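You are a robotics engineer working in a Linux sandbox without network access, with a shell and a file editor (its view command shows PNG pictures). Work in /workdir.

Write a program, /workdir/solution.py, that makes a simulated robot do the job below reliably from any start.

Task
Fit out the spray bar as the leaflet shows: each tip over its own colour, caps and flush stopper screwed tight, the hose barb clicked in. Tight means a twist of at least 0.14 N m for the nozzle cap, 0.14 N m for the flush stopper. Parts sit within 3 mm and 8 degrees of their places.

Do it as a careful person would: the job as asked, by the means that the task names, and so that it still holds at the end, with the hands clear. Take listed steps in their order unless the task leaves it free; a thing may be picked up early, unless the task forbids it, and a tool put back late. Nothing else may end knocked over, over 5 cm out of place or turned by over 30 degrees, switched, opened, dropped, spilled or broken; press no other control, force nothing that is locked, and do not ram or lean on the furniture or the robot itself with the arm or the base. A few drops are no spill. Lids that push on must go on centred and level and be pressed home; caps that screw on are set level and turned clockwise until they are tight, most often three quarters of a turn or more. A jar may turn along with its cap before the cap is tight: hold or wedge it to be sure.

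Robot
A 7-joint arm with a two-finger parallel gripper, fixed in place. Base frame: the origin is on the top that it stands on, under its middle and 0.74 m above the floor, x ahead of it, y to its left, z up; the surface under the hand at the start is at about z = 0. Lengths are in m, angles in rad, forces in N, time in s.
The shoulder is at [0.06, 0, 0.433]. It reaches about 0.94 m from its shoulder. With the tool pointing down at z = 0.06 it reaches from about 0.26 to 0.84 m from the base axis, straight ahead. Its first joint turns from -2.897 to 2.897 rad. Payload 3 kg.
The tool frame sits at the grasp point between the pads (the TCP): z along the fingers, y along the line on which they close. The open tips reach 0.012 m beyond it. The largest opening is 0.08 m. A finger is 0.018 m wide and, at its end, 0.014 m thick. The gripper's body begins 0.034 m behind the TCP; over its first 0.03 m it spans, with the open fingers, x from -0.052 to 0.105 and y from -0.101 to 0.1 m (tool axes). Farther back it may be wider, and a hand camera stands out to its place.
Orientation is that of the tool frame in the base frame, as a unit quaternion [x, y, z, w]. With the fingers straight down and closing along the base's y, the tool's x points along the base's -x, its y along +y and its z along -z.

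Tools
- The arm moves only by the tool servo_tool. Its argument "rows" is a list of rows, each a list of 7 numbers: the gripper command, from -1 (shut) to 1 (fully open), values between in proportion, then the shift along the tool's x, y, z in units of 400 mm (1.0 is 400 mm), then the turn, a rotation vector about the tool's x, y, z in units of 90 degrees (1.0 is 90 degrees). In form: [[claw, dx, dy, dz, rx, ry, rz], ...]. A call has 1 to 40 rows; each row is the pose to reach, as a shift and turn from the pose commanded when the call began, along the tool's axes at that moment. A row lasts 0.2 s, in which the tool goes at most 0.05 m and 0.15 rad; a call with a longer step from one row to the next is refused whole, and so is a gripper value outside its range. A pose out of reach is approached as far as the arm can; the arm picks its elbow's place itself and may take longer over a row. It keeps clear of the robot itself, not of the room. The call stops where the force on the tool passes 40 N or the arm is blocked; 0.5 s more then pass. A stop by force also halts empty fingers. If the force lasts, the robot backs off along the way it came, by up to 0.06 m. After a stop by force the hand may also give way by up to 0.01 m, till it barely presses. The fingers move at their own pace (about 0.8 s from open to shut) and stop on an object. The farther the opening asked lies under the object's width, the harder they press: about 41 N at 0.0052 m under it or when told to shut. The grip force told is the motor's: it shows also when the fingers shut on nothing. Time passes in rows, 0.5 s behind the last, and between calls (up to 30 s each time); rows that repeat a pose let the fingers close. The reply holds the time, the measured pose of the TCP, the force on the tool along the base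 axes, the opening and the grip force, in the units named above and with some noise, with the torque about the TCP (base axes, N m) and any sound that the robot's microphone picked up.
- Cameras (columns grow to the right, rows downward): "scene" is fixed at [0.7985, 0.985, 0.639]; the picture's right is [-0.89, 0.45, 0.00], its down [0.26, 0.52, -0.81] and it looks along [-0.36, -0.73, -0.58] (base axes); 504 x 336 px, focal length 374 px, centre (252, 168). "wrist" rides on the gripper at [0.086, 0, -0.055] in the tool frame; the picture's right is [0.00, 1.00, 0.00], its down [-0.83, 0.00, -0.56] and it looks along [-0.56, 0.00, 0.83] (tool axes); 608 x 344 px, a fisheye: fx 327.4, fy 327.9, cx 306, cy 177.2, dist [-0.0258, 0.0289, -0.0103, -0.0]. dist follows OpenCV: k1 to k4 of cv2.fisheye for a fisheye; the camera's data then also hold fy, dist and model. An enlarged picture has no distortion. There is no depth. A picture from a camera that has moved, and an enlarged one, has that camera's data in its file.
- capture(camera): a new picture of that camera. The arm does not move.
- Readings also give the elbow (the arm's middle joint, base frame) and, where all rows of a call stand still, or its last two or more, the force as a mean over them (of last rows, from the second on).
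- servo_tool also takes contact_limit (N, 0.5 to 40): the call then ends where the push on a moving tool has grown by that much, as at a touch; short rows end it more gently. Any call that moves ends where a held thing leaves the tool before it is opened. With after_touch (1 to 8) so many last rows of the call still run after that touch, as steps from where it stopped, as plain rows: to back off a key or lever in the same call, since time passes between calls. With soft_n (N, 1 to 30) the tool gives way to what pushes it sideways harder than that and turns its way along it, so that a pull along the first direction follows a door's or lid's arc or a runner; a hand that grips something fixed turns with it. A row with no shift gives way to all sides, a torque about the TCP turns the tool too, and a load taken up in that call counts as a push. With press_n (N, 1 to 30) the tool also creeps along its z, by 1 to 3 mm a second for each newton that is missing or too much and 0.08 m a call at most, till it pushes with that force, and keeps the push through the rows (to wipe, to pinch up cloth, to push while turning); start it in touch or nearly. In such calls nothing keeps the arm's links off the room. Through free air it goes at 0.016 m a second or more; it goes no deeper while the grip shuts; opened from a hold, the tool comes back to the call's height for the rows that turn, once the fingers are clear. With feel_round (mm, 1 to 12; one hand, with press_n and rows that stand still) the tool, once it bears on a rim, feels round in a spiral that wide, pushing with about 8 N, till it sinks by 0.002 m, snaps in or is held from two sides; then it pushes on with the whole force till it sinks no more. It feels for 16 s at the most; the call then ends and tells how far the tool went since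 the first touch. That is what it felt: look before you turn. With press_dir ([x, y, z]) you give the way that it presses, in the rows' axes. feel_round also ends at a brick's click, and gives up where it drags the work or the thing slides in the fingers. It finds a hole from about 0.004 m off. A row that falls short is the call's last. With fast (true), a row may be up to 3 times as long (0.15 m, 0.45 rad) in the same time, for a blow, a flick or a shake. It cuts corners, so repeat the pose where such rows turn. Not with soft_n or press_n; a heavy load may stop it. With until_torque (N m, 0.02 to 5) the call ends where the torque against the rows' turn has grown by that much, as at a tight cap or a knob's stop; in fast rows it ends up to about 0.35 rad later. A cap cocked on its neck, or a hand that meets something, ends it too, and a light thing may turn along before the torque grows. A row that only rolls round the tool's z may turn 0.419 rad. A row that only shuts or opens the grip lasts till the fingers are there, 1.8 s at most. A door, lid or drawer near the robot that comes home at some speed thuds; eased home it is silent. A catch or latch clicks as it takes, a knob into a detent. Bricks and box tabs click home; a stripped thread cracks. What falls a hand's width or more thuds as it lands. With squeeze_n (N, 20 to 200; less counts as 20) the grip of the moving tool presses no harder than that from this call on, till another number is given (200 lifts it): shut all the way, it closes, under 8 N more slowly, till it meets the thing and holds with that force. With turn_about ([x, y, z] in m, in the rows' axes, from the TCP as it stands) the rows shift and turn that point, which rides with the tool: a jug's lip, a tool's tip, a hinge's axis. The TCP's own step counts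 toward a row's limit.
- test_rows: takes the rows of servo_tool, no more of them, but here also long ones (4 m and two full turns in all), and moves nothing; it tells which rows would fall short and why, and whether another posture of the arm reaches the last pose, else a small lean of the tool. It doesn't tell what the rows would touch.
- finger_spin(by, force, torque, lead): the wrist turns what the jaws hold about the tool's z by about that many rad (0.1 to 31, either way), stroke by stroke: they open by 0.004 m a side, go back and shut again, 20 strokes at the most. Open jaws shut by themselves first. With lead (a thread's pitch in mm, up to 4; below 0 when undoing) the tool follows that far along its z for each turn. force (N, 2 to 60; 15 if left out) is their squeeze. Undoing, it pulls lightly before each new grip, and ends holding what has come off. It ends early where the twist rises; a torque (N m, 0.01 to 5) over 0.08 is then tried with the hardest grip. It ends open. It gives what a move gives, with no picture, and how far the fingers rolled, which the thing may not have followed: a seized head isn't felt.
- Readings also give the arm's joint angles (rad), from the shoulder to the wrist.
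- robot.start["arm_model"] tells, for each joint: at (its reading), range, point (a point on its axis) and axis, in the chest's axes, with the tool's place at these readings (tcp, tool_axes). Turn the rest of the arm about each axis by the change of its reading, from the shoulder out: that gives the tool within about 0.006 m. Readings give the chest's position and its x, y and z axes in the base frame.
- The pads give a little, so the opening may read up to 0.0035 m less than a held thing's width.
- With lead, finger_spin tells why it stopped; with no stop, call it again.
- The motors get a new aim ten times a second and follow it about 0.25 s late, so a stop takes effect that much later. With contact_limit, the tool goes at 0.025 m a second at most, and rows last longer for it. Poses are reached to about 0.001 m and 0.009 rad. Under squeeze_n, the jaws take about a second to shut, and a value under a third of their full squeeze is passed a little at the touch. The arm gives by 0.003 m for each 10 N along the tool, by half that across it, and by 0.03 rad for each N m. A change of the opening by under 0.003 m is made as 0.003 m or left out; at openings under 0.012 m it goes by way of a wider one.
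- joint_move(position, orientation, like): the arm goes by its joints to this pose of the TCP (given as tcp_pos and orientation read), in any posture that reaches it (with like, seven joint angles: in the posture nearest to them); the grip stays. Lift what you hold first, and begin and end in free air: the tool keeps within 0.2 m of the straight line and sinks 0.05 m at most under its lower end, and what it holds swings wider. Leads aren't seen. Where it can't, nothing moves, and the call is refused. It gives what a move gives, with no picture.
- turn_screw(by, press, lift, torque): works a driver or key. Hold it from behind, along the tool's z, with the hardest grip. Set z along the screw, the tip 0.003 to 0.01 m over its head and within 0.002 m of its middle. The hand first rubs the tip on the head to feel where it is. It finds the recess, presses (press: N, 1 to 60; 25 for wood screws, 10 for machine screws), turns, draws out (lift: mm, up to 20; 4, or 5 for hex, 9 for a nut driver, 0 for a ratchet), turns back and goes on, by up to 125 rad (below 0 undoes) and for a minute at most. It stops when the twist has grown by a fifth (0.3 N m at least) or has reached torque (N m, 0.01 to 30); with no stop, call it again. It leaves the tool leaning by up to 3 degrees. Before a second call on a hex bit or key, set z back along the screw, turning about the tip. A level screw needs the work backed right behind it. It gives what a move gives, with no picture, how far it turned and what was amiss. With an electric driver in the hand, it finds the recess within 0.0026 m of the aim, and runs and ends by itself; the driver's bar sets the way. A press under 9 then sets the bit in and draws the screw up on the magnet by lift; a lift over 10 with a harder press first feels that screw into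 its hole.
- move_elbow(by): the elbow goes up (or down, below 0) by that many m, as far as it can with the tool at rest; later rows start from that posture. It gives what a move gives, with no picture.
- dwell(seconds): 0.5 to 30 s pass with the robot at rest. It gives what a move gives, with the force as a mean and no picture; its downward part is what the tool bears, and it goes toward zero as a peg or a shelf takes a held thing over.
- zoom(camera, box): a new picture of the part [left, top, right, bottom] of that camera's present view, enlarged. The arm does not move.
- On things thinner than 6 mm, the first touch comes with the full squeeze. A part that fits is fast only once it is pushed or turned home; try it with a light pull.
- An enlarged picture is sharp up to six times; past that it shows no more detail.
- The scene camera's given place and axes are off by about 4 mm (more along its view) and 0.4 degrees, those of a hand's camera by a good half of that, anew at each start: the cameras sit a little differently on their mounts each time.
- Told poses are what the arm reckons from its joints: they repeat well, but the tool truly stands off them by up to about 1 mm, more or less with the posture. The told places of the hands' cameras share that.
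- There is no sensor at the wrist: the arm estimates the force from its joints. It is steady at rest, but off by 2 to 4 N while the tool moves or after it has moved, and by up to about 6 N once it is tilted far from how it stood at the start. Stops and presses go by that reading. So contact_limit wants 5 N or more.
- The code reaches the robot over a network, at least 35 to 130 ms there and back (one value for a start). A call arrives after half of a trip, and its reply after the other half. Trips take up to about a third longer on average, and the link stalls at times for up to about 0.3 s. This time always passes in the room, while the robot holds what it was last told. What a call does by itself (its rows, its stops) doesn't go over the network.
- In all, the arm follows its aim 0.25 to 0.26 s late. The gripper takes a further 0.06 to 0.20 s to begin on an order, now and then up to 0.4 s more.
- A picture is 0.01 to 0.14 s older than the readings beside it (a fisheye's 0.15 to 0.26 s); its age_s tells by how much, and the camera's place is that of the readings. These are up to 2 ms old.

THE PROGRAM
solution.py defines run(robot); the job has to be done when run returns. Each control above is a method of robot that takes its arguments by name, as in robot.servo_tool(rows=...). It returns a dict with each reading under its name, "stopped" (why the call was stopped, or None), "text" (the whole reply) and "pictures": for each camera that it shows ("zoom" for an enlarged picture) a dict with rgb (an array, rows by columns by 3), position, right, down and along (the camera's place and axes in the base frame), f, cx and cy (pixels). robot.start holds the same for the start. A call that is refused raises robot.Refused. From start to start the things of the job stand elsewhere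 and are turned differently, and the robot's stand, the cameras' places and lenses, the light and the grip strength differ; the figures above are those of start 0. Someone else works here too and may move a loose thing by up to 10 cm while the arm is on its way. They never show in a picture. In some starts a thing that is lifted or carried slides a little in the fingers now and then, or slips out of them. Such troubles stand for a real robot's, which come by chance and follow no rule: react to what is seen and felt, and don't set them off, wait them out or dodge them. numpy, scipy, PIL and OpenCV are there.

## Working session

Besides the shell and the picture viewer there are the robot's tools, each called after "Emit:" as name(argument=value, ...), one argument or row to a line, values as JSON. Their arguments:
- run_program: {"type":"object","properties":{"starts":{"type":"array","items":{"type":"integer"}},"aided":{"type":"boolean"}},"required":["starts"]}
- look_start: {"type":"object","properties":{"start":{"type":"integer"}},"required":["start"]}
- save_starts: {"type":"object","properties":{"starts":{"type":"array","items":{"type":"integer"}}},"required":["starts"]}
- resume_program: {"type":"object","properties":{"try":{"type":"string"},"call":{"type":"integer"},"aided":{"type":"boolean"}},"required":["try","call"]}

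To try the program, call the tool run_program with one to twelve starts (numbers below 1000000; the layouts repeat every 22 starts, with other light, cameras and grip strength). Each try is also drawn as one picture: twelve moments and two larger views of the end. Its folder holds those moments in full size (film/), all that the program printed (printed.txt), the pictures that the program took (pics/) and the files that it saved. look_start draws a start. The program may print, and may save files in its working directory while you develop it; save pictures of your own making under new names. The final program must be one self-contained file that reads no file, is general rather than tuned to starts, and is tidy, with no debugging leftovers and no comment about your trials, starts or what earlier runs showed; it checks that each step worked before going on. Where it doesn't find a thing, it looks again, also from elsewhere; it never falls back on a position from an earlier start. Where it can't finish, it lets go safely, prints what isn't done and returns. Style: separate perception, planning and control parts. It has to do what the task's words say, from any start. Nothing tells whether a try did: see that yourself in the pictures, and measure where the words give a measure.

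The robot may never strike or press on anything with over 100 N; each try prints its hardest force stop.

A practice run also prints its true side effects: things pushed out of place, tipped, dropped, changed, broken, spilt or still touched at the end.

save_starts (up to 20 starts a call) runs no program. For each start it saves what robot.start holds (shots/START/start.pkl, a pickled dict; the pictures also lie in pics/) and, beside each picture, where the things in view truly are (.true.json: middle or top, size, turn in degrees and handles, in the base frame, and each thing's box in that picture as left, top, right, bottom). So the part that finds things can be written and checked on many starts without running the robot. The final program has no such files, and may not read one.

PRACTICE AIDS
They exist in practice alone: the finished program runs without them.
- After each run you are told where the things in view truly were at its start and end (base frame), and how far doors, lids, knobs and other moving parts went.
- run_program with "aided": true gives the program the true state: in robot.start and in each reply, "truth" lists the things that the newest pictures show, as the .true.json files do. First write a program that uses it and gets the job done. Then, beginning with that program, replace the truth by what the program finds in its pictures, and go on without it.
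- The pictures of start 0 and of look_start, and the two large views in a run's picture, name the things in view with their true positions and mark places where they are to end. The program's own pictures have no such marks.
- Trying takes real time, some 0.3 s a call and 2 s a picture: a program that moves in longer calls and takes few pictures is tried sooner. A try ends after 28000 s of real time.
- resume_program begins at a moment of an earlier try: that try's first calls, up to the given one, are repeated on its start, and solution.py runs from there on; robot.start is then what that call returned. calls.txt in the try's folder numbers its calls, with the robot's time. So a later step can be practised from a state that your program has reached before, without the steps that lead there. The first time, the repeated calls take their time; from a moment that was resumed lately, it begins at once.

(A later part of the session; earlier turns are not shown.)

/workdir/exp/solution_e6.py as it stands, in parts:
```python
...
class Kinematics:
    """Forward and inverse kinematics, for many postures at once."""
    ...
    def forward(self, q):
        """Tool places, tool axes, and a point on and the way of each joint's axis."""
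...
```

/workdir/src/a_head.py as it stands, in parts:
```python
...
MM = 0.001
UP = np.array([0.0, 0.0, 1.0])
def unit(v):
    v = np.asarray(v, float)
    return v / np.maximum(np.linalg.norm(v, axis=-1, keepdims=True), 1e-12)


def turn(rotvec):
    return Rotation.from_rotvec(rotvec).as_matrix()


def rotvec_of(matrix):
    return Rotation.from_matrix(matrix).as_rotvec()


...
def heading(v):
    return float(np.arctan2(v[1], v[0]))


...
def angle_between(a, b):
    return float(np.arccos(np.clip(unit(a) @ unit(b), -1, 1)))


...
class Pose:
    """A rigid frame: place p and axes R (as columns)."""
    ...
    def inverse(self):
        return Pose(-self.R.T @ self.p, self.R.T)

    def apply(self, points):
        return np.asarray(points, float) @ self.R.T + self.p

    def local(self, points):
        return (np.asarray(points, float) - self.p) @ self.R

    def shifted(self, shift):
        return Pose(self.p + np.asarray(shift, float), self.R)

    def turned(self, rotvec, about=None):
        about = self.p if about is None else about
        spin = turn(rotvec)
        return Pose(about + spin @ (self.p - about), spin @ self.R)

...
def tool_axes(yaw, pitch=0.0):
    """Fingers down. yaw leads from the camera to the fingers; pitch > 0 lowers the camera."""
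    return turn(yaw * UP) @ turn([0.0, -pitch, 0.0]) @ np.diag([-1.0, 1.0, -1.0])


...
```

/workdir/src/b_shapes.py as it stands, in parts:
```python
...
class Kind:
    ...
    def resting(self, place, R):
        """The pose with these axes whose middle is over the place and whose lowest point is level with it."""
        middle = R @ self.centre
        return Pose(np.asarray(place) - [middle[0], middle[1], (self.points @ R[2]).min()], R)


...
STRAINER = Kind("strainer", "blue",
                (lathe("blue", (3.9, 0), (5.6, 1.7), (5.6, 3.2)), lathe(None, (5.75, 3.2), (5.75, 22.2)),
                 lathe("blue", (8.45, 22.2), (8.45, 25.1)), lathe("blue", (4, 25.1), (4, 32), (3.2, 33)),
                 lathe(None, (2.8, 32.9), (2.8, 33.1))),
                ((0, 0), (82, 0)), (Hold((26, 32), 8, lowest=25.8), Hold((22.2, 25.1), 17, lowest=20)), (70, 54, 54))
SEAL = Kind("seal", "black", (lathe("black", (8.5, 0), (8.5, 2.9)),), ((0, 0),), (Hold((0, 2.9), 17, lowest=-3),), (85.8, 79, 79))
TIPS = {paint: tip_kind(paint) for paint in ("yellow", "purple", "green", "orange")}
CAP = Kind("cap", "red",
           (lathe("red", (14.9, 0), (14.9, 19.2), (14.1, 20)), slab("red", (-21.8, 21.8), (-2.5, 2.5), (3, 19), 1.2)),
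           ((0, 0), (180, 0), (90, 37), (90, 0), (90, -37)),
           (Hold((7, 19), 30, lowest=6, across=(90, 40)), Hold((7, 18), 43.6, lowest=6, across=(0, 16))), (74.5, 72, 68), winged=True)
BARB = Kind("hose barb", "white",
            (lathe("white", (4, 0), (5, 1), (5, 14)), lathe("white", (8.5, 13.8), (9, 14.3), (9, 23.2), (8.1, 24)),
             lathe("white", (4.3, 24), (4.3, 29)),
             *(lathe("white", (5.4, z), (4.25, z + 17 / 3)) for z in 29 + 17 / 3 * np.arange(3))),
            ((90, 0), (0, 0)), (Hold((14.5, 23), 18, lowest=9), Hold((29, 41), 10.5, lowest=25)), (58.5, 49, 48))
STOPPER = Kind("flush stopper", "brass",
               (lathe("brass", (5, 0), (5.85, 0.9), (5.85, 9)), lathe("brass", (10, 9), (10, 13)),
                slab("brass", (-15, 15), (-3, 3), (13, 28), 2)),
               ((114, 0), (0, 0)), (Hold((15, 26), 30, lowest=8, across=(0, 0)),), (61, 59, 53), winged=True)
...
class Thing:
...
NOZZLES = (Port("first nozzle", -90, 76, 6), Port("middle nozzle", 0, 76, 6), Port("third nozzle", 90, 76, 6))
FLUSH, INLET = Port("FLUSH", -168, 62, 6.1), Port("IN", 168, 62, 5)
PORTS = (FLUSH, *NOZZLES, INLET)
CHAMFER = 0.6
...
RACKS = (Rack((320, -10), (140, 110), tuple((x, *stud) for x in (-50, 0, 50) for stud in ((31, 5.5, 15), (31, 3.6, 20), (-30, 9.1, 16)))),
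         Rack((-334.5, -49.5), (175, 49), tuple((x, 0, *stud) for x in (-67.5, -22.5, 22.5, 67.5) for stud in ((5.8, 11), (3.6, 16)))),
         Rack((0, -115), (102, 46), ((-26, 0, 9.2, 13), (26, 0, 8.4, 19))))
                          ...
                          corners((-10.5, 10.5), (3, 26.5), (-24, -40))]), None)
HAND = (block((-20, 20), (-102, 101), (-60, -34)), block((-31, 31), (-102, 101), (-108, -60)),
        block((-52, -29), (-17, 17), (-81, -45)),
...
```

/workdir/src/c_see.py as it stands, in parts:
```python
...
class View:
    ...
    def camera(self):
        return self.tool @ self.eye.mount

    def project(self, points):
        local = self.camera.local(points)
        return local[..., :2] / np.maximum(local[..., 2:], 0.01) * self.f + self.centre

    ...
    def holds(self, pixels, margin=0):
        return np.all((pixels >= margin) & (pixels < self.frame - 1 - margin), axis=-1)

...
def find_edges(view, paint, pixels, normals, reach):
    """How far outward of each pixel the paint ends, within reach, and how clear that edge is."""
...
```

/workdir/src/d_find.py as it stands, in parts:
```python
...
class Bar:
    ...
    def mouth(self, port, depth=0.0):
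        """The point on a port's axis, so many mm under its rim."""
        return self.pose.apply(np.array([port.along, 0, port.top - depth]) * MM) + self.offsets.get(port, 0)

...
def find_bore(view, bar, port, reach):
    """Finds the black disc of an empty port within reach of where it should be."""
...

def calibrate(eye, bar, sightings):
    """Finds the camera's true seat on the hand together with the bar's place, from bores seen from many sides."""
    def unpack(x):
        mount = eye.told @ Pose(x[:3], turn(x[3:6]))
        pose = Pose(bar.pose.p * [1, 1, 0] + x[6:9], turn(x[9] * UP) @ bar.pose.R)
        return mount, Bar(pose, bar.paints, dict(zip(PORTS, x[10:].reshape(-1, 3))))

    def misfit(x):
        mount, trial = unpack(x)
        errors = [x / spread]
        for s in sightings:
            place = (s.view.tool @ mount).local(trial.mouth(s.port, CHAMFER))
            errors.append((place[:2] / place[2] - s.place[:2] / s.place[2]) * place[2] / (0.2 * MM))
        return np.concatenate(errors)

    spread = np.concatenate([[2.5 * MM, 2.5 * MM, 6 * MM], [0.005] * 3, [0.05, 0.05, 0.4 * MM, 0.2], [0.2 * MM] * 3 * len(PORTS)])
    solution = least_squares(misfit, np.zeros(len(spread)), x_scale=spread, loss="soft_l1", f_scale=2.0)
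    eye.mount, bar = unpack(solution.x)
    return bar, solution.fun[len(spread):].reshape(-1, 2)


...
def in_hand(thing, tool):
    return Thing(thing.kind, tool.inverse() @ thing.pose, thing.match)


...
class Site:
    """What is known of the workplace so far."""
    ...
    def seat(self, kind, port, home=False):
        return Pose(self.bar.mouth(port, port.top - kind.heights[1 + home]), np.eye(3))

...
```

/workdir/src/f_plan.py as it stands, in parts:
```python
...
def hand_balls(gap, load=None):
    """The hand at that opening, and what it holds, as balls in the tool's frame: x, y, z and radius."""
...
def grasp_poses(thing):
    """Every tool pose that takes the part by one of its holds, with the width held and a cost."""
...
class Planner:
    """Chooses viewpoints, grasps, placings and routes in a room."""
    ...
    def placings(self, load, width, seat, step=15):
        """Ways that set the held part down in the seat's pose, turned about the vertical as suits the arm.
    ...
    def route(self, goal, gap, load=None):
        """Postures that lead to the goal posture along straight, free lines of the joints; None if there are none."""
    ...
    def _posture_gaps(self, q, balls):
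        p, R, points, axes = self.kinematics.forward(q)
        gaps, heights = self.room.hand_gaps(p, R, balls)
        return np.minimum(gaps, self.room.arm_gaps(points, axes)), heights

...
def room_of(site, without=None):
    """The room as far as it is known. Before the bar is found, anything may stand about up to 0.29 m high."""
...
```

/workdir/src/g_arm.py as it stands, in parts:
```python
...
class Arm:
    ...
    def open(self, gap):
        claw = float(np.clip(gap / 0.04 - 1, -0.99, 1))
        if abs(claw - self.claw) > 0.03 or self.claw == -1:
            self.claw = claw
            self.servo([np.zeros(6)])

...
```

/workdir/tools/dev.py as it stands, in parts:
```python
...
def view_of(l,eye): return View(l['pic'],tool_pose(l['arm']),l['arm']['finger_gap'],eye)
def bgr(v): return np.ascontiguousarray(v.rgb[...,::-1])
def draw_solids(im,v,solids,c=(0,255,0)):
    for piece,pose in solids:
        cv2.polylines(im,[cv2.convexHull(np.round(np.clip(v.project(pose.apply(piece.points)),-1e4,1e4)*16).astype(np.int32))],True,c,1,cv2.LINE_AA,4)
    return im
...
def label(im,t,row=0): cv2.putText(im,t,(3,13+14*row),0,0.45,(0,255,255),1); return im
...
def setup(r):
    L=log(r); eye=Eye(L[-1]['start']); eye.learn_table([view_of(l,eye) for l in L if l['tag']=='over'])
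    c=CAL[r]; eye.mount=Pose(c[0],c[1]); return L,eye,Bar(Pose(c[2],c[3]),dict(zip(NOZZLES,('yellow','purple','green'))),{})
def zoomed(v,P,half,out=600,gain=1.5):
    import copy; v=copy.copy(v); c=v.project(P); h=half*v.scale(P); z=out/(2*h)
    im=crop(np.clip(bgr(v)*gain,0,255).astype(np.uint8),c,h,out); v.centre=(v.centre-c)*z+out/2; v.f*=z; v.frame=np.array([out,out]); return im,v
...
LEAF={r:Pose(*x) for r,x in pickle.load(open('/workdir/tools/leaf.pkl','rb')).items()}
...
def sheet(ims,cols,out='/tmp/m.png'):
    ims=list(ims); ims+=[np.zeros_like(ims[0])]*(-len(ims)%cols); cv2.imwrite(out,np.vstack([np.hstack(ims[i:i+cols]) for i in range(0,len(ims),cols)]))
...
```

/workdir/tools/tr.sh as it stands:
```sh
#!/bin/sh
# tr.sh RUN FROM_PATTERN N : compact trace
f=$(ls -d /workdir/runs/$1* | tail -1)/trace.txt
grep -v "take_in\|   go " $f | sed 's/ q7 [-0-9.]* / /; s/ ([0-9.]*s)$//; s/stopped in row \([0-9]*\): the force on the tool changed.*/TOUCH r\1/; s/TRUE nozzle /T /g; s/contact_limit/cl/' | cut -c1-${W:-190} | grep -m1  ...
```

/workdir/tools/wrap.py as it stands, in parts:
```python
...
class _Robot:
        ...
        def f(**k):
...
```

```bash
cd /workdir; export PYTHONPATH=$PYTHONPATH:.; cat >> tools/dev.py <<'E'
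def world(r,upto=14):
    """layout r with the first upto parts fitted: site, planner factory, kinematics"""
    L,eye,bar=setup(r); site=Site(); site.bar=bar; site.leaflet=LEAF[r]
    site.racks={k:Pose(bar.pose.apply(np.append(k.place,0)*MM),bar.pose.R) for k in RACKS}
    kin=Kinematics(L[-1]['start']); q=kin.inverse([Pose(bar.pose.p+0.25*UP,tool_axes(heading(bar.pose.p)+np.pi))])[0][0]
    steps=[(k,p) for ks in([STRAINER]*3,[SEAL]*3,[TIPS[c] for c in('yellow','purple','green')],[CAP]*3) for k,p in zip(ks,NOZZLES)]+[(BARB,INLET),(STOPPER,FLUSH)]
    site.fitted=[Thing(k,site.seat(k,p,True)) for k,p in steps[:upto]]; site.surveys=[view_of(l,eye) for l in L if l['tag']=='survey']
    return site,lambda without=None:Planner(kin,room_of(site,without),q,[]),eye
RUNS=sorted(glob.glob('runs/01[34]_*'))
E
cat > /tmp/o.py <<'E'
exec(open('tools/dev.py').read())
for r in RUNS:
    site,P,eye=world(r,13); seat=site.seat(STOPPER,FLUSH); pl=P()
    th=Thing(STOPPER,STOPPER.resting(np.array([0.5,0,0]),turn([np.radians(114),0,0])))
    out={}
    for pose,w,c in grasp_poses(th):
        load=in_hand(th,pose); a=round(np.degrees(angle_between(load.pose.axis,-UP))); pitch=round(-np.degrees(np.arcsin(pose.R[2,0])))
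        if a>100: continue
        W=list(pl.placings(load,w,seat)); out[pitch,a]='%d:%.1f'%(len(W),W[0].cost) if W else '-'
    print(int(r[-2:])%22,np.round(site.bar.mouth(FLUSH)[:2],2),round(np.degrees(heading(site.bar.pose.R[:,0]))),' '.join('%s/%s=%s'%(*k,v) for k,v in sorted(out.items())))
E
python3 /tmp/o.py
```

```text
0 [0.32 0.15] 45 -48/66=3:1.6 -42/72=- -36/78=- -30/84=- -24/90=- -18/96=- 18/96=2:5.0 24/90=3:2.9 30/84=3:2.6
1 [0.35 0.05] 45 -48/66=7:1.5 -42/72=- -36/78=- -30/84=- -24/90=- -18/96=- 18/96=1:5.3 24/90=4:2.9 30/84=5:2.6
2 [ 0.28 -0.21] 0 -48/66=8:1.5 -42/72=- -36/78=- -30/84=- -24/90=- -18/96=- 18/96=5:3.4 24/90=7:2.9 30/84=8:2.6
3 [0.39 0.08] 45 -48/66=6:1.5 -42/72=- -36/78=- -30/84=- -24/90=- -18/96=- 18/96=1:6.4 24/90=3:3.1 30/84=4:2.6
4 [0.35 0.05] 45 -48/66=7:1.5 -42/72=- -36/78=- -30/84=- -24/90=- -18/96=- 18/96=2:5.0 24/90=5:2.9 30/84=5:2.6
5 [0.32 0.15] 45 -48/66=5:1.5 -42/72=- -36/78=- -30/84=- -24/90=- -18/96=- 18/96=2:5.4 24/90=4:2.9 30/84=4:2.6
6 [0.32 0.15] 45 -48/66=5:1.5 -42/72=- -36/78=- -30/84=- -24/90=- -18/96=- 18/96=3:3.4 24/90=6:2.9 30/84=6:2.6
7 [ 0.23 -0.16] 0 -48/66=4:1.5 -42/72=- -36/78=- -30/84=- -24/90=- -18/96=- 18/96=- 24/90=- 30/84=2:2.7
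8 [0.39 0.08] 45 -48/66=6:1.5 -42/72=- -36/78=- -30/84=- -24/90=- -18/96=- 18/96=2:4.9 24/90=5:2.9 30/84=5:2.6
9 [ 0.28 -0.17] 0 -48/66=6:1.5 -42/72=- -36/78=- -30/84=- -24/90=- -18/96=- 18/96=3:3.5 24/90=2:2.9 30/84=4:2.6
10 [0.39 0.08] 45 -48/66=6:1.5 -42/72=- -36/78=- -30/84=- -24/90=- -18/96=- 18/96=3:4.1 24/90=6:2.9 30/84=6:2.6
11 [ 0.28 -0.06] 0 -48/66=2:1.5 -42/72=- -36/78=- -30/84=- -24/90=- -18/96=- 18/96=2:3.5 24/90=2:3.0 30/84=2:2.6
12 [ 0.15 -0.32] -45 -48/66=8:1.5 -42/72=- -36/78=- -30/84=- -24/90=- -18/96=- 18/96=3:3.5 24/90=6:2.9 30/84=8:2.6
13 [ 0.23 -0.21] 0 -48/66=5:1.5 -42/72=- -36/78=- -30/84=- -24/90=- -18/96=- 18/96=2:4.5 24/90=4:2.9 30/84=4:2.6
14 [0.28 0.19] 45 -48/66=5:1.5 -42/72=- -36/78=- -30/84=- -24/90=- -18/96=- 18/96=- 24/90=1:4.6 30/84=1:2.6
15 [ 0.28 -0.02] 45 -48/66=2:1.5 -42/72=- -36/78=- -30/84=- -24/90=- -18/96=- 18/96=1:4.9 24/90=- 30/84=-
16 [0.35 0.05] 45 -48/66=7:1.5 -42/72=- -36/78=- -30/84=- -24/90=- -18/96=- 18/96=- 24/90=3:3.1 30/84=4:2.6
17 [0.35 0.05] 45 -48/66=7:1.5 -42/72=- -36/78=- -30/84=- -24/90=- -18/96=- 18/96=2:4.1 24/90=5:2.9 30/84=6:2.6
18 [ 0.33 -0.21] 0 -48/66=9:1.5 -42/72=- -36/78=- -30/84=- -24/90=- -18/96=- 18/96=2:3.5 24/90=6:2.9 30/84=7:2.6
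19 [0.28 0.05] 45 -48/66=5:1.5 -42/72=- -36/78=- -30/84=- -24/90=- -18/96=- 18/96=2:4.6 24/90=3:2.9 30/84=4:2.6
20 [0.39 0.08] 45 -48/66=6:1.5 -42/72=- -36/78=- -30/84=- -24/90=- -18/96=- 18/96=1:6.4 24/90=5:3.1 30/84=5:2.6
21 [0.39 0.08] 45 -48/66=6:1.5 -42/72=- -36/78=- -30/84=- -24/90=- -18/96=- 18/96=2:6.5 24/90=5:2.9 30/84=5:2.6
```

```bash
cd /workdir; W=250 tools/tr.sh 023_start91 "do cap middle" 40 | grep -v "   #.*joint\|   #.*servo"; grep "^>> do\|! " runs/023_start88/trace.txt | head -8;  W=250 tools/tr.sh 023_start88 "do strainer middle" 75 | grep  "examine\|>>\|TRUE" | tail -9
```

```text
>> do cap middle nozzle
     #298 view 88
     #301 view 89
   examine <cap [577.   10.7  17. ] fl2.1 tilt90 yaw-50 m0.89> -> <cap [578.1   9.7  15. ] fl0.1 tilt90 yaw-48 m0.80>
>> pick <cap [578.1   9.7  15. ] fl0.1 tilt90 yaw-48 m0.80> generator
     #306 view 90 T cap [0.578, 0.01, 0.015] tilt90 yaw42.0 z[-0.01, 0.04]
   fit [<view 90>] <cap [578.3   9.2  15.3] fl0.3 tilt90 yaw-49 m0.97> moved [ 0.2 -0.5  0.3]
   feel_along [[568.3  20.4  78.4] [568.3  20.4  18.4]] -> 0.0000
     #310 view 91
   in hand <cap [577.5   9.2  74.7] fl59.7 tilt90 yaw-48 m0.90> moved [ 0.3 -0.1  0.4] [-0.9 -0.4 -1.1]
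>> lay_down 
   feel_along [[543.   35.9  63.2] [543.   35.9  17.7]] -> 0.0000
     #318 view 92
     #320 view 93
   examine <cap [545.7  21.4  14.9] fl0.0 tilt90 yaw-78 m1.00> -> <cap [547.6  18.4  15. ] fl0.1 tilt90 yaw-70 m0.88>
>> pick <cap [547.6  18.4  15. ] fl0.1 tilt90 yaw-70 m0.88> generator
     #324 view 94 T cap [0.547, 0.019, 0.015] tilt90 yaw20.0 z[-0.01, 0.04]
   fit [<view 94>] <cap [547.5  18.5  15. ] fl0.0 tilt90 yaw-70 m1.00> moved [-0.1  0.1 -0. ]
   feel_along [[542.5  32.6  77.9] [542.5  32.6  17.9]] -> 0.0000
     #328 view 95
>> do strainer first nozzle
>> do strainer middle nozzle
  ! pick Setback the fingers missed it
>> do strainer third nozzle
>> do seal first nozzle
  ! go Setback no free way leads there
  ! put Setback no free way leads there
  ! go Setback no free way leads there
   examine <strainer [631.7 335.1  16.3] fl-0.3 tilt0 yaw6 m0.85> -> None
>> scan [0.6317 0.3351 0.0163]
   examine <strainer [559.7 312.8   6.6] fl-1.0 tilt82 yaw-162 m0.78> -> <strainer [563.2 312.7   7.3] fl-0.3 tilt82 yaw-162 m0.81>
>> pick <strainer [563.2 312.7   7.3] fl-0.3 tilt82 yaw-162 m0.81> generator
>> lay_down 
   examine <strainer [254.6 333.1   7.3] fl-0.3 tilt82 yaw-102 m1.00> -> <strainer [254.6 334.8   7.3] fl-0.3 tilt82 yaw-102 m0.83>
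>> pick <strainer [254.6 334.8   7.3] fl-0.3 tilt82 yaw-102 m0.83> chain
>> put [434.9 273.1  53.8] middle nozzle
>> check_seat <strainer [434.9 273.1  70.3] fl53.8 tilt0 yaw60 m1.00> middle nozzle
```

```bash
cd /workdir; export PYTHONPATH=$PYTHONPATH:.; cat > /tmp/o.py <<'E'
exec(open('tools/dev.py').read())
G,eye,site,V=load('023_start88')
ims=[]
for n in (0,1,2,5,53,59):
    v=V(n); im=np.clip(bgr(v)*1.3,0,255).astype(np.uint8); draw_solids(im,v,v.fingers); ims.append(label(cv2.resize(im,(600,600)),'%d %s gap %.1f'%(n,v.frame,v.gap*1000)))
sheet(ims,3)
v=V(53); kin=Kinematics(G['start']); l=G['views'][53]; ld=in_hand(v.loads[1],v.tool)
print([ (t.kind.name,np.round(t.middle,3)) for t in site.loose if t.kind is SEAL])
pl=Planner(kin,room_of(site),l['q'],[])
W=list(pl.placings(ld,v.gap,site.seat(SEAL,NOZZLES[0]))); print(len(W))
b=hand_balls(v.gap,ld); print(pl._posture_gaps(np.array([l['q']]),b))
for w in W[:3]: print(pl.route(w.posture,v.gap,ld), pl._posture_gaps(np.array([w.posture]),b))
E
python3 /tmp/o.py
```

```text
[('seal', array([0.686, 0.549, 0.013])), ('seal', array([0.287, 0.143, 0.011])), ('seal', array([0.688, 0.467, 0.013])), ('seal', array([0.654, 0.434, 0.012])), ('seal', array([0.647, 0.516, 0.014]))]
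0
(array([0.03]), array([0.0727]))
```

View /tmp/m.png

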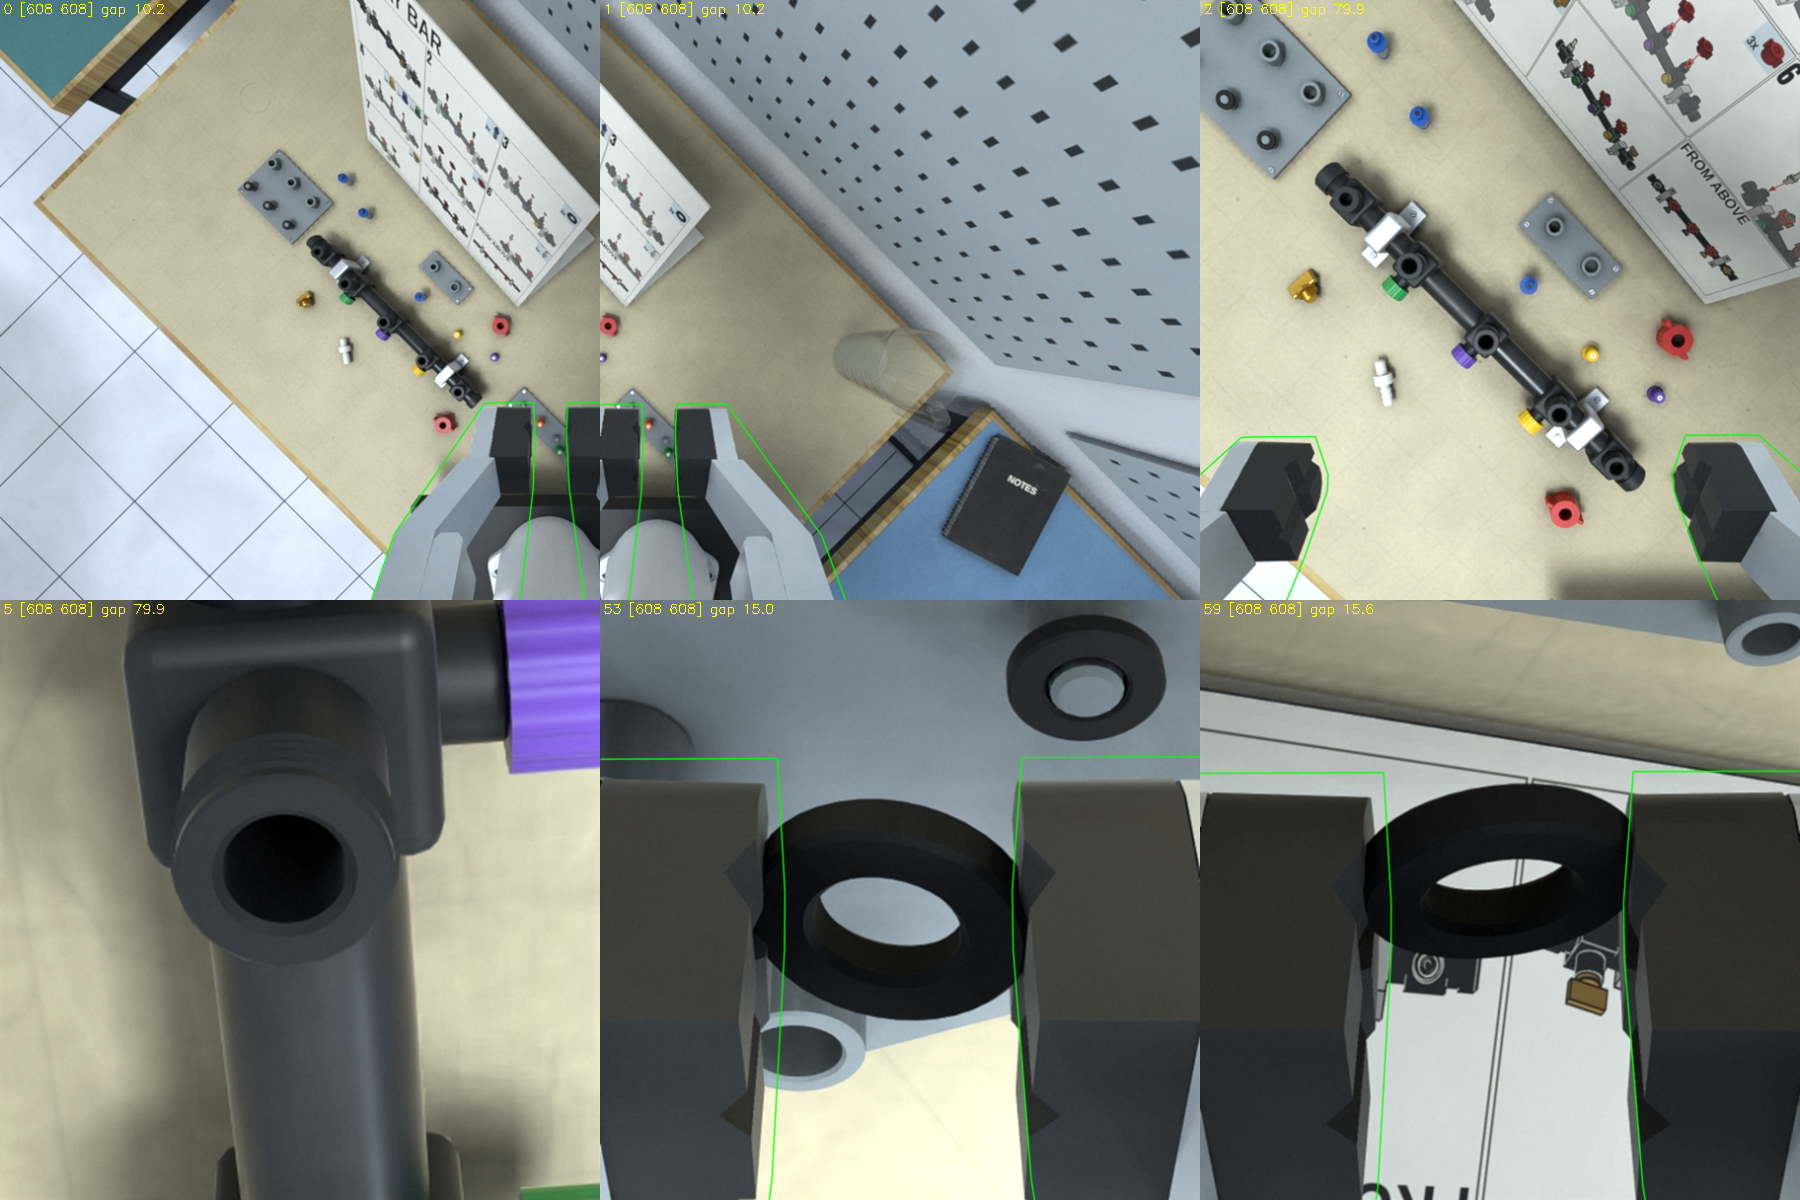

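```bash
cd /workdir; export PYTHONPATH=$PYTHONPATH:.; cat > /tmp/o.py <<'E'
exec(open('tools/dev.py').read())
ims=[]
for r in('023_start89','023_start92'):
  G,eye,site,V=load(r)
  for n,s in ((0,-1),(0,1),(2,-1),(2,1)):
    v=V(n); P=v.tool.apply([0.004,s*(v.gap/2+0.007),0.002]); im,w=zoomed(v,P,0.018,470,2.0)
    for x,y,z in itertools.product((9,),(0,5,10,15),(-5,0,5,10)):
        cv2.circle(im,tuple(np.round(w.project(v.tool.apply([x*MM,s*(v.gap/2+y*MM),z*MM]))*16).astype(int)),24,(0,255,0),-1,cv2.LINE_AA,4)
    ims.append(label(im,'%d gap %.1f'%(n,v.gap*1000)))
sheet(ims,4)
E
python3 /tmp/o.py
```

```text
(no output)
```

View /tmp/m.png

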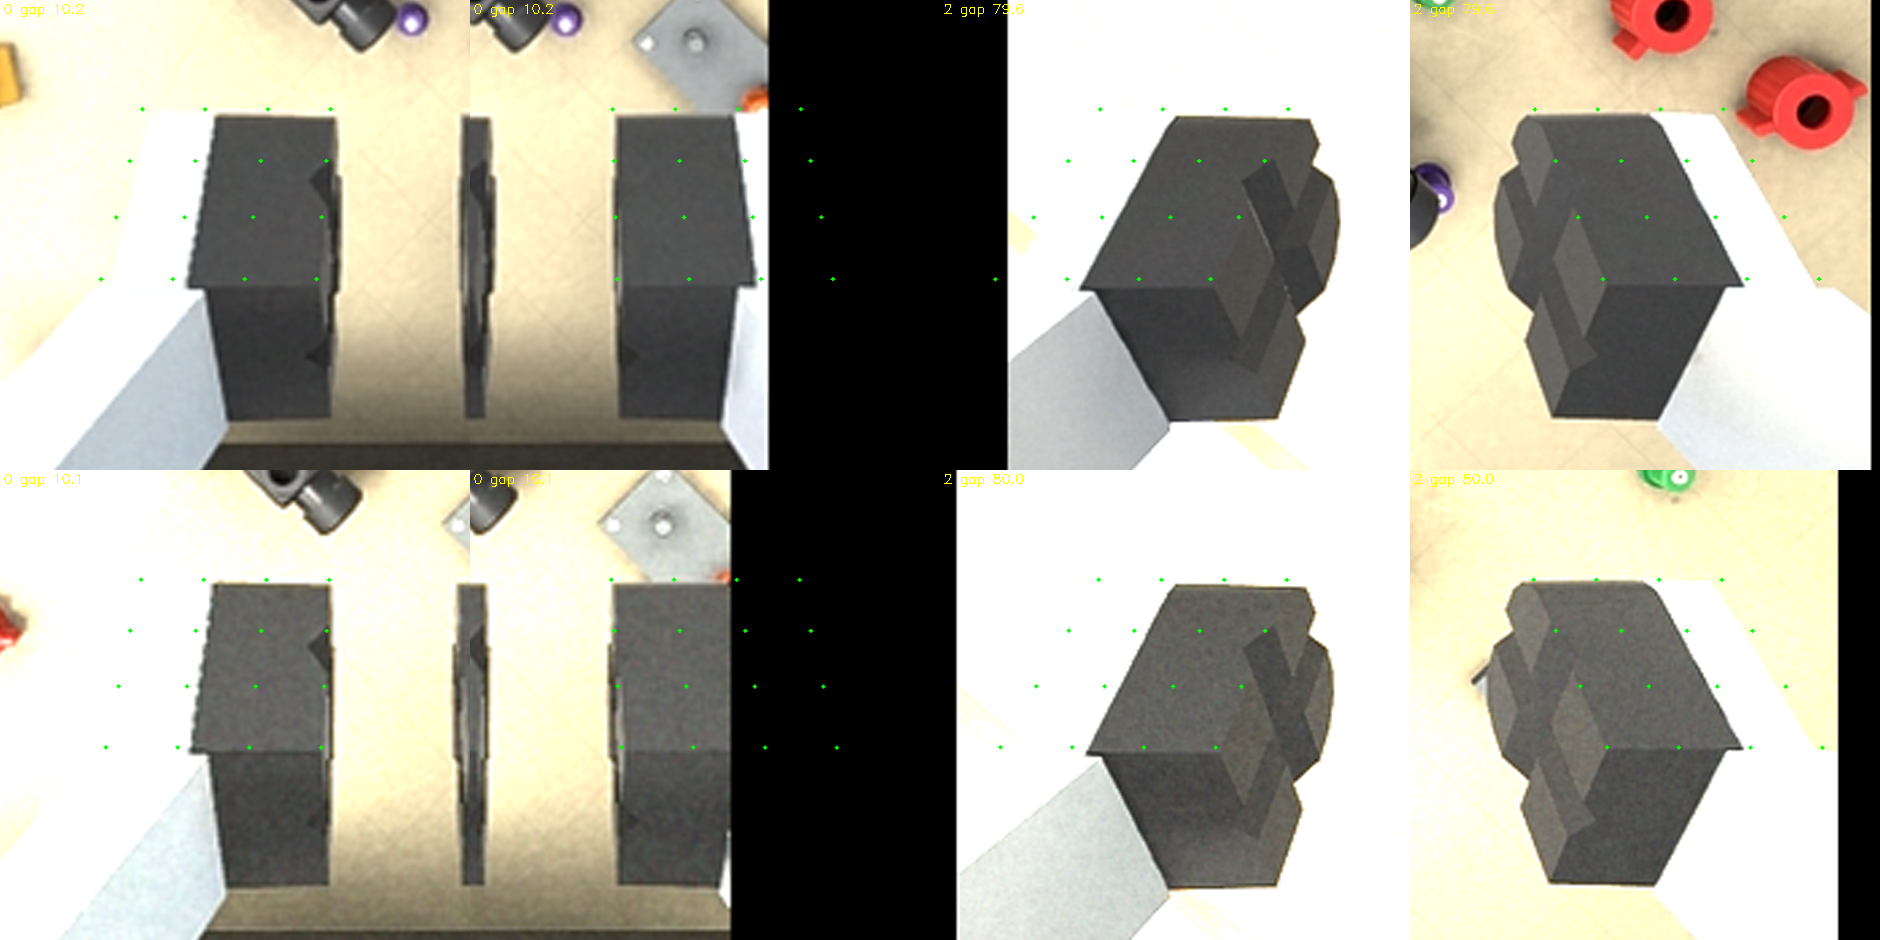

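```bash
cd /workdir; export PYTHONPATH=$PYTHONPATH:.; cat > /tmp/e.py <<'E'
from tools.ed import sub
sub('b_shapes.py','HAND = (block','''# Three straight edges of a finger's dark pad, by their ends: at the tip, on the outside and at the rear.
PAD_EDGES = np.array([[(7, 2.5, 11), (7, 7, 11)], [(8.75, 8.7, 6), (8.75, 8.7, -3.5)], [(-8.75, 6, -5), (-8.75, 1.5, -5)]]) * MM
HAND = (block''')
sub('d_find.py','''def calibrate(eye, bar, sightings):
    """Finds the camera's true seat on the hand together with the bar's place, from bores seen from many sides."""''','''def find_pads(view):
    """The pads' edges that a view shows clearly: a point on each (tool's frame), and the plane through it and the camera (its axes)."""
    marks = []
    for side, edge in itertools.product((1, -1), PAD_EDGES):
        points = (np.linspace(*edge, 12) + [0, view.gap / 2, 0]) * [1, side, 1]
        pixels = view.project(view.tool.apply(points))
        normal = side * unit(pixels[-1] - pixels[0])[::-1] * [1, -1]
        scale = view.scale(view.tool.apply(points[5]))
        offsets, clear = find_edges(view, "black", pixels, np.tile(normal, (12, 1)), 1.5 * MM * scale)
        if view.holds(pixels, 12).all() and clear.mean() > 0.9 and offsets.std() < 0.15 * MM * scale:
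            rays = view.rays(pixels[[0, -1]] + np.median(offsets) * normal) @ view.camera.R
            marks.append((points.mean(0), unit(np.cross(*rays))))
    return marks


def calibrate(eye, bar, sightings, marks=()):
    """Finds the camera's true seat on the hand together with the bar's place, from the pads and from bores seen from many sides."""''',
'''        errors = [x / spread]
''','''        errors = [x / spread, [mount.local(point) @ plane / (0.15 * MM) for point, plane in marks]]
''','solution.fun[len(spread):].reshape','solution.fun[len(spread) + len(marks):].reshape')
E
python3 /tmp/e.py
cat > /tmp/o.py <<'E'
exec(open('tools/dev.py').read())
D=[]
for r in ['016_start66','016_start67','016_start68','018_start69','018_start70','022_start71']+['023_start%d'%s for s in range(88,94)]:
    G,eye,site,V=load(r); S=[]
    for n in range(5,26):
        v=V(n)
        if G['views'][n]['loose']: break
        if v.f<1500: continue
        p=min(PORTS,key=lambda p:np.linalg.norm(v.project(site.bar.mouth(p))-v.frame/2)); s=find_bore(v,site.bar,p,3*MM)
        if s: S.append(s)
    W=[V(n) for n in range(8) if V(n).f<700]
    M=[m for v in W for m in find_pads(v)]
    print(r,len(S),len(W),len(M)); D.append((r,eye,site.bar,S,M))
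def edge_of(p): return 0 if p[2]>0.01 else 1 if p[0]>0 else 2
N=np.array([[0.6,0,0.8],[0,1,0],[-0.6,0,-0.8]])
def moved(M,c): return [(p+c[edge_of(p)]*MM*N[edge_of(p)]*[1,np.sign(p[1]),1],pl) for p,pl in M]
_ls=least_squares; last={}
def least_squares(*a,**k):
    last['s']=_ls(*a,**k); return last['s']
def total(c,show=False):
    out=[]
    for r,eye,bar,S,M in D:
        b,res=calibrate(eye,bar,S,moved(M,c)); f=last['s'].fun; out.append(f)
        if show:
            m=eye.told.inverse()@eye.mount; a=np.round(heading(b.pose.R[:,0])/(np.pi/4))*np.pi/4; loc=b.pose.p@turn(a*UP)*1000
            print(r,'bar',np.round(loc,1),'%.2f'%np.degrees(heading(b.pose.R[:,0])-a),'mount',np.round(m.p*1000,1),np.round(rotvec_of(m.R)*1000,1),'bores rms %.2f'%(0.2*res.std()),'pads rms %.2f'%(0.15*f[25:25+len(M)].std()))
    return np.concatenate(out)
sol=_ls(total,np.zeros(3),diff_step=None,x_scale=1,jac=lambda c:np.stack([(total(c+0.05*e)-total(c-0.05*e))/0.1 for e in np.eye(3)],1),max_nfev=3)
print(sol.x,np.sqrt(np.diag(np.linalg.inv(sol.jac.T@sol.jac)))); total(sol.x,True)
pickle.dump(sol.x,open('/tmp/c.pkl','wb'))
E
time python3 /tmp/o.py
```

```text
016_start66 8 5 27
016_start67 6 5 26
016_start68 6 5 23
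018_start69 8 5 26Traceback (most recent call last):
  File "/tmp/o.py", line 6, in <module>
    v=V(n)
  File "<string>", line 59, in V
IndexError: list index out of range

real	0m1.949s
user	0m1.817s
sys	0m0.305s
```

```bash
cd /workdir; export PYTHONPATH=$PYTHONPATH:.; grep "view\|calib" runs/023_start88/trace.txt | head -34 | cut -c1-150; cat > /tmp/o2.py <<'E'
exec(open('tools/dev.py').read())
G,eye,site,V=load('023_start88')
for n in range(5,18):
    v=V(n); p=min(PORTS,key=lambda p:np.linalg.norm(v.project(site.bar.mouth(p))-v.frame/2)); print(n,round(v.f),v.centre,p.name,v.project(site.bar.mouth(p)),find_bore(v,site.bar,p,3*MM) is not None)
E
python3 /tmp/o2.py
```

```text
     #4 view 0
     #5 view 1
   find_bar [<view 0> <view 1>] -> Bar (5.6s)
   find_leaflet [<view 0> <view 1>] Bar -> [618. 198.   0.] (0.4s)
     #8 view 2
     #10 view 3
     #12 view 4
   find_leaflet [<view 0> <view 1> <view 2>] Bar -> [618. 196.   0.] (3.5s)
     #14 view 5
   calib 1 bar [434.5 272.8  -0. ] 46.00 mount [0. 0. 0.] [-0.  0. -0.] res [0. 0.]
     #16 view 6
   calib 2 bar [434.5 272.8   0. ] 44.98 mount [ 0.  -0.   0.1] [ 0.  0. -0.] res [0. 0.]
     #18 view 7
   calib 3 bar [435.  272.8  -0. ] 44.91 mount [-0.2  0.3  2. ] [-0.  -0.1 -0.1] res [0. 0.]
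     #21 view 8
   calib 4 bar [435.1 273.2  -0.2] 44.95 mount [-1.   0.4  2.4] [-0.4  4.   3.6] res [0.5 0.1]
     #23 view 9
   calib 5 bar [434.8 273.2  -0.3] 45.17 mount [-1.2  0.2  2.1] [0.3 5.1 0.3] res [1.  0.3]
     #25 view 10
   calib 6 bar [434.8 273.1  -0.3] 45.11 mount [-1.   0.5  2.2] [2.3 3.9 1.8] res [0.9 0.6]
     #27 view 11
   calib 7 bar [434.7 272.9  -0.4] 45.13 mount [-1.2  0.2  1.6] [2.1 4.5 0.5] res [1.1 1. ]
     #29 view 12
   calib 8 bar [434.7 272.8  -0.4] 45.15 mount [-1.4  0.4  1.5] [ 3.3  5.3 -0. ] res [2.1 1.1]
     #31 view 13
   calib 9 bar [434.8 272.9  -0.4] 45.14 mount [-1.2  0.7  1.6] [4.3 4.6 0.1] res [1.9 1.1]
     #33 view 14
   calib 10 bar [434.7 272.8  -0.5] 45.14 mount [-1.3  0.5  1.4] [ 3.8  5.4 -1.1] res [1.4 1.1]
     #35 view 15
   calib 11 bar [434.7 273.1  -0.3] 45.19 mount [-1.5  0.3  1.8] [1.1 6.9 2.1] res [1.7 2.1]
     #37 view 16
   calib 12 bar [434.6 273.1  -0.3] 45.19 mount [-1.6  0.4  1.7] [1.3 7.2 1.9] res [1.7 2. ]
   find_rack [<view 2> <view 3> <view 4>] Bar Rack -> [673.2 492.7  -0.3] (0.1s)
   find_rack [<view 2> <view 3> <view 4>] Bar Rack -> [229.    3.7  -0.3] (0.1s)
5 2213 [300.3 299.9] middle nozzle [288.2255 277.2366] True
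6 1502 [ 305.8 -245.2] first nozzle [300.855  313.6865] True
7 1302 [306.7 799.2] FLUSH [303.7788 316.2825] True
8 1354 [295.6 -86.7] middle nozzle [309.6586 279.9222] True
9 2268 [310.9 305.3] third nozzle [308.5535 310.6724] True
10 1903 [ 306.3 -413.4] IN [309.2752 285.8529] True
11 1446 [298.  871.4] middle nozzle [304.2395 333.2658] True
12 1364 [302.3 -89.1] first nozzle [304.6999 278.7629] True
13 1484 [297.5 303.8] FLUSH [301.1379 303.0013] True
14 2087 [ 297.3 -486. ] middle nozzle [300.0621 282.6893] True
15 1917 [ 303.8 1022.3] third nozzle [297.4615 317.628 ] True
16 1550 [ 303.1 -135.9] IN [306.1177 281.551 ] True
17 812 [304.4 305.3] IN [1330.073    86.5948] False
```

```bash
cd /workdir; export PYTHONPATH=$PYTHONPATH:.; sed -i 's/if v.f<1500: continue/if v.f<1000: continue/; s/for n in range(5,26):/for n in range(5,min(26,len(G["views"]))):/' /tmp/o.py; time python3 /tmp/o.py
```

```text
016_start66 12 5 27
016_start67 12 5 26
016_start68 12 5 23
018_start69 12 5 26
018_start70 8 5 23
022_start71 12 5 24
023_start88 12 5 23
023_start89 12 5 26
023_start90 12 5 24
023_start91 12 5 23
023_start92 12 5 24
023_start93 12 5 23
[0.1344 0.7499 0.2809] [0.0519 0.0334 0.0544]
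016_start66 bar [ 500.8 -114.7    0.5] 0.01 mount [ 0.8 -3.1 -5.4] [-3.6 -0.1  2.9] bores rms 0.16 pads rms 0.03
016_start67 bar [ 449.7 -215.5   -0.3] -0.05 mount [0.5 2.4 2.4] [-2.4  2.  -0.4] bores rms 0.09 pads rms 0.04
016_start68 bar [ 450.1 -215.3   -0.4] 0.00 mount [ 3.2 -0.3 -0.1] [0.  2.1 2.4] bores rms 0.17 pads rms 0.03
018_start69 bar [ 500.1 -215.2   -0.4] 0.00 mount [ 0.4 -0.6 -3.2] [ 0.1 -0.4  0.7] bores rms 0.12 pads rms 0.03
018_start70 bar [ 450.1 -215.1   -0.2] 0.08 mount [-0.   1.6  3.4] [-1.4 -3.5  6.2] bores rms 0.09 pads rms 0.04
022_start71 bar [ 499.5 -114.9    0.1] 0.02 mount [-2.  -1.7 -6. ] [ 3.2 -0.5 -4.6] bores rms 0.16 pads rms 0.04
023_start88 bar [ 500.3 -114.4   -0.6] 0.19 mount [-0.7 -0.1  2.9] [-0.3  3.  -1.3] bores rms 0.31 pads rms 0.07
023_start89 bar [ 450.4 -214.7    0. ] 0.07 mount [ 1.9  0.4 -0.7] [-1.4 -0.3  4. ] bores rms 0.10 pads rms 0.02
023_start90 bar [ 450.1 -214.8   -0.2] -0.02 mount [-0.3  2.2  2.8] [ 2.4  0.5 -0.8] bores rms 0.15 pads rms 0.03
023_start91 bar [ 500.  -215.2   -0.1] 0.01 mount [ 1.6 -0.1  0.5] [-1.2 -2.4 -4.5] bores rms 0.12 pads rms 0.03
023_start92 bar [ 450.1 -214.9   -0.3] -0.01 mount [-1.8  1.1 -2.8] [5.3 0.7 2.1] bores rms 0.15 pads rms 0.04
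023_start93 bar [ 499.8 -115.6   -0.3] -0.09 mount [0.4 1.6 1.7] [ 3.4 -3.8 -0.5] bores rms 0.17 pads rms 0.03
real	0m25.237s
user	0m24.348s
sys	0m1.057s
```

```bash
cd /workdir; export PYTHONPATH=$PYTHONPATH:.; cat > /tmp/e.py <<'E'
from tools.ed import sub
sub('b_shapes.py','[[(7, 2.5, 11), (7, 7, 11)], [(8.75, 8.7, 6), (8.75, 8.7, -3.5)], [(-8.75, 6, -5), (-8.75, 1.5, -5)]]','[[(7.08, 2.5, 11.11), (7.08, 7, 11.11)], [(8.75, 9.45, 6), (8.75, 9.45, -3.5)], [(-8.92, 6, -5.22), (-8.92, 1.5, -5.22)]]')
E
python3 /tmp/e.py
cat > /tmp/o.py <<'E'
exec(open('tools/dev.py').read())
for r in ['016_start66','016_start67','016_start68','018_start69','022_start71']+['023_start%d'%s for s in range(88,94)]:
    G,eye,site,V=load(r); S=[]; kin=Kinematics(G['start'])
    for n in range(5,min(26,len(G["views"]))):
        v=V(n)
        if G['views'][n]['loose']: break
        if v.f<1000: continue
        p=min(PORTS,key=lambda p:np.linalg.norm(v.project(site.bar.mouth(p))-v.frame/2)); s=find_bore(v,site.bar,p,3*MM)
        if s: S.append(s); s.q=G['views'][n]['q']
    M=[m for v in [V(n) for n in range(8) if V(n).f<700] for m in find_pads(v)]
    bar=site.bar; Q=np.array([s.q for s in S]); tp,tR,pts,ax=kin.forward(Q)
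    out=[]
    for sj,sl in ((1e-6,1e-7),(1e-3,1e-7),(1e-6,0.5e-3),(1e-3,0.3e-3)):
        spread=np.concatenate([[2.5*MM,2.5*MM,4*MM],[0.004]*3,[0.05,0.05,0.4*MM,0.2],[sj]*7,[sl]*12])
        def mis(x):
            mount=eye.told@Pose(x[:3],turn(x[3:6])); b=Bar(Pose(bar.pose.p*[1,1,0]+x[6:9],turn(x[9]*UP)@bar.pose.R),{}, {})
            e=[x/spread,[mount.local(p)@pl/(0.1*MM) for p,pl in M]]
            for k,s in enumerate(S):
                d=x[10:17]; T=s.view.tool; w=d@ax[k]; t=np.sum(d[:,None]*np.cross(ax[k],T.p-pts[k]),0)
                for j,l in zip((1,3,4,5),x[17:].reshape(4,3)):
                    e1=ax[k,j]; e2=ax[k,j+1]; t=t+l@np.array([e1,e2,np.cross(e1,e2)])
                T=T.turned(w).shifted(t); pl=(T@mount).local(b.mouth(s.port,CHAMFER))
                e.append((pl[:2]/pl[2]-s.place[:2]/s.place[2])*pl[2]/(0.1*MM))
            return np.concatenate(e)
        so=least_squares(mis,np.zeros(len(spread)),x_scale=spread); out.append('%.2f'%(0.1*so.fun[len(spread)+len(M):].std()))
        if sj>1e-4 and sl<1e-6: J=np.round(so.x[10:17]*1000,1)
    print(r,out,J,'FK err %.2f'%(1000*np.abs(tp-[s.view.tool.p for s in S]).max()))
E
time python3 /tmp/o.py
```

```text
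016_start66 ['0.22', '0.16', '0.12', '0.12'] [-0.   1.5  0.1  0.9  1.2 -0.9  0.1] FK err 1.19
016_start67 ['0.18', '0.15', '0.11', '0.11'] [ 0.  -0.4  2.  -0.   0.3 -0.3 -0.5] FK err 0.64
016_start68 ['0.21', '0.18', '0.15', '0.14'] [-0.  -0.3 -0.6  0.4  0.4  0.9 -0.7] FK err 0.94
018_start69 ['0.19', '0.17', '0.10', '0.11'] [-0.  -0.8 -0.2  1.6  0.  -0.5 -0.4] FK err 1.02
022_start71 ['0.20', '0.19', '0.16', '0.15'] [ 0.  -0.6 -0.1 -0.5 -0.3 -0.3  0.2] FK err 1.29
023_start88 ['0.41', '0.11', '0.21', '0.10'] [ 0.   0.2 -1.9  0.9 -5.2 -0.9 -0.2] FK err 0.94
023_start89 ['0.14', '0.12', '0.10', '0.10'] [ 0.  -0.2  1.5  0.4  0.6  0.2 -0.4] FK err 0.82
023_start90 ['0.17', '0.15', '0.12', '0.12'] [ 0.   0.7 -0.5 -0.  -0.4  0.5 -0.9] FK err 0.87
023_start91 ['0.15', '0.13', '0.10', '0.10'] [ 0.   1.1  0.5  0.4 -0.4  0.   0.4] FK err 0.90
023_start92 ['0.20', '0.13', '0.11', '0.10'] [ 0.  -1.5  0.4  0.1  0.1  0.7 -1.1] FK err 0.90
023_start93 ['0.20', '0.16', '0.14', '0.13'] [-0.  -1.7  2.6  0.8  0.2  0.4 -1.2] FK err 1.18
real	0m14.463s
user	0m14.335s
sys	0m0.312s
```

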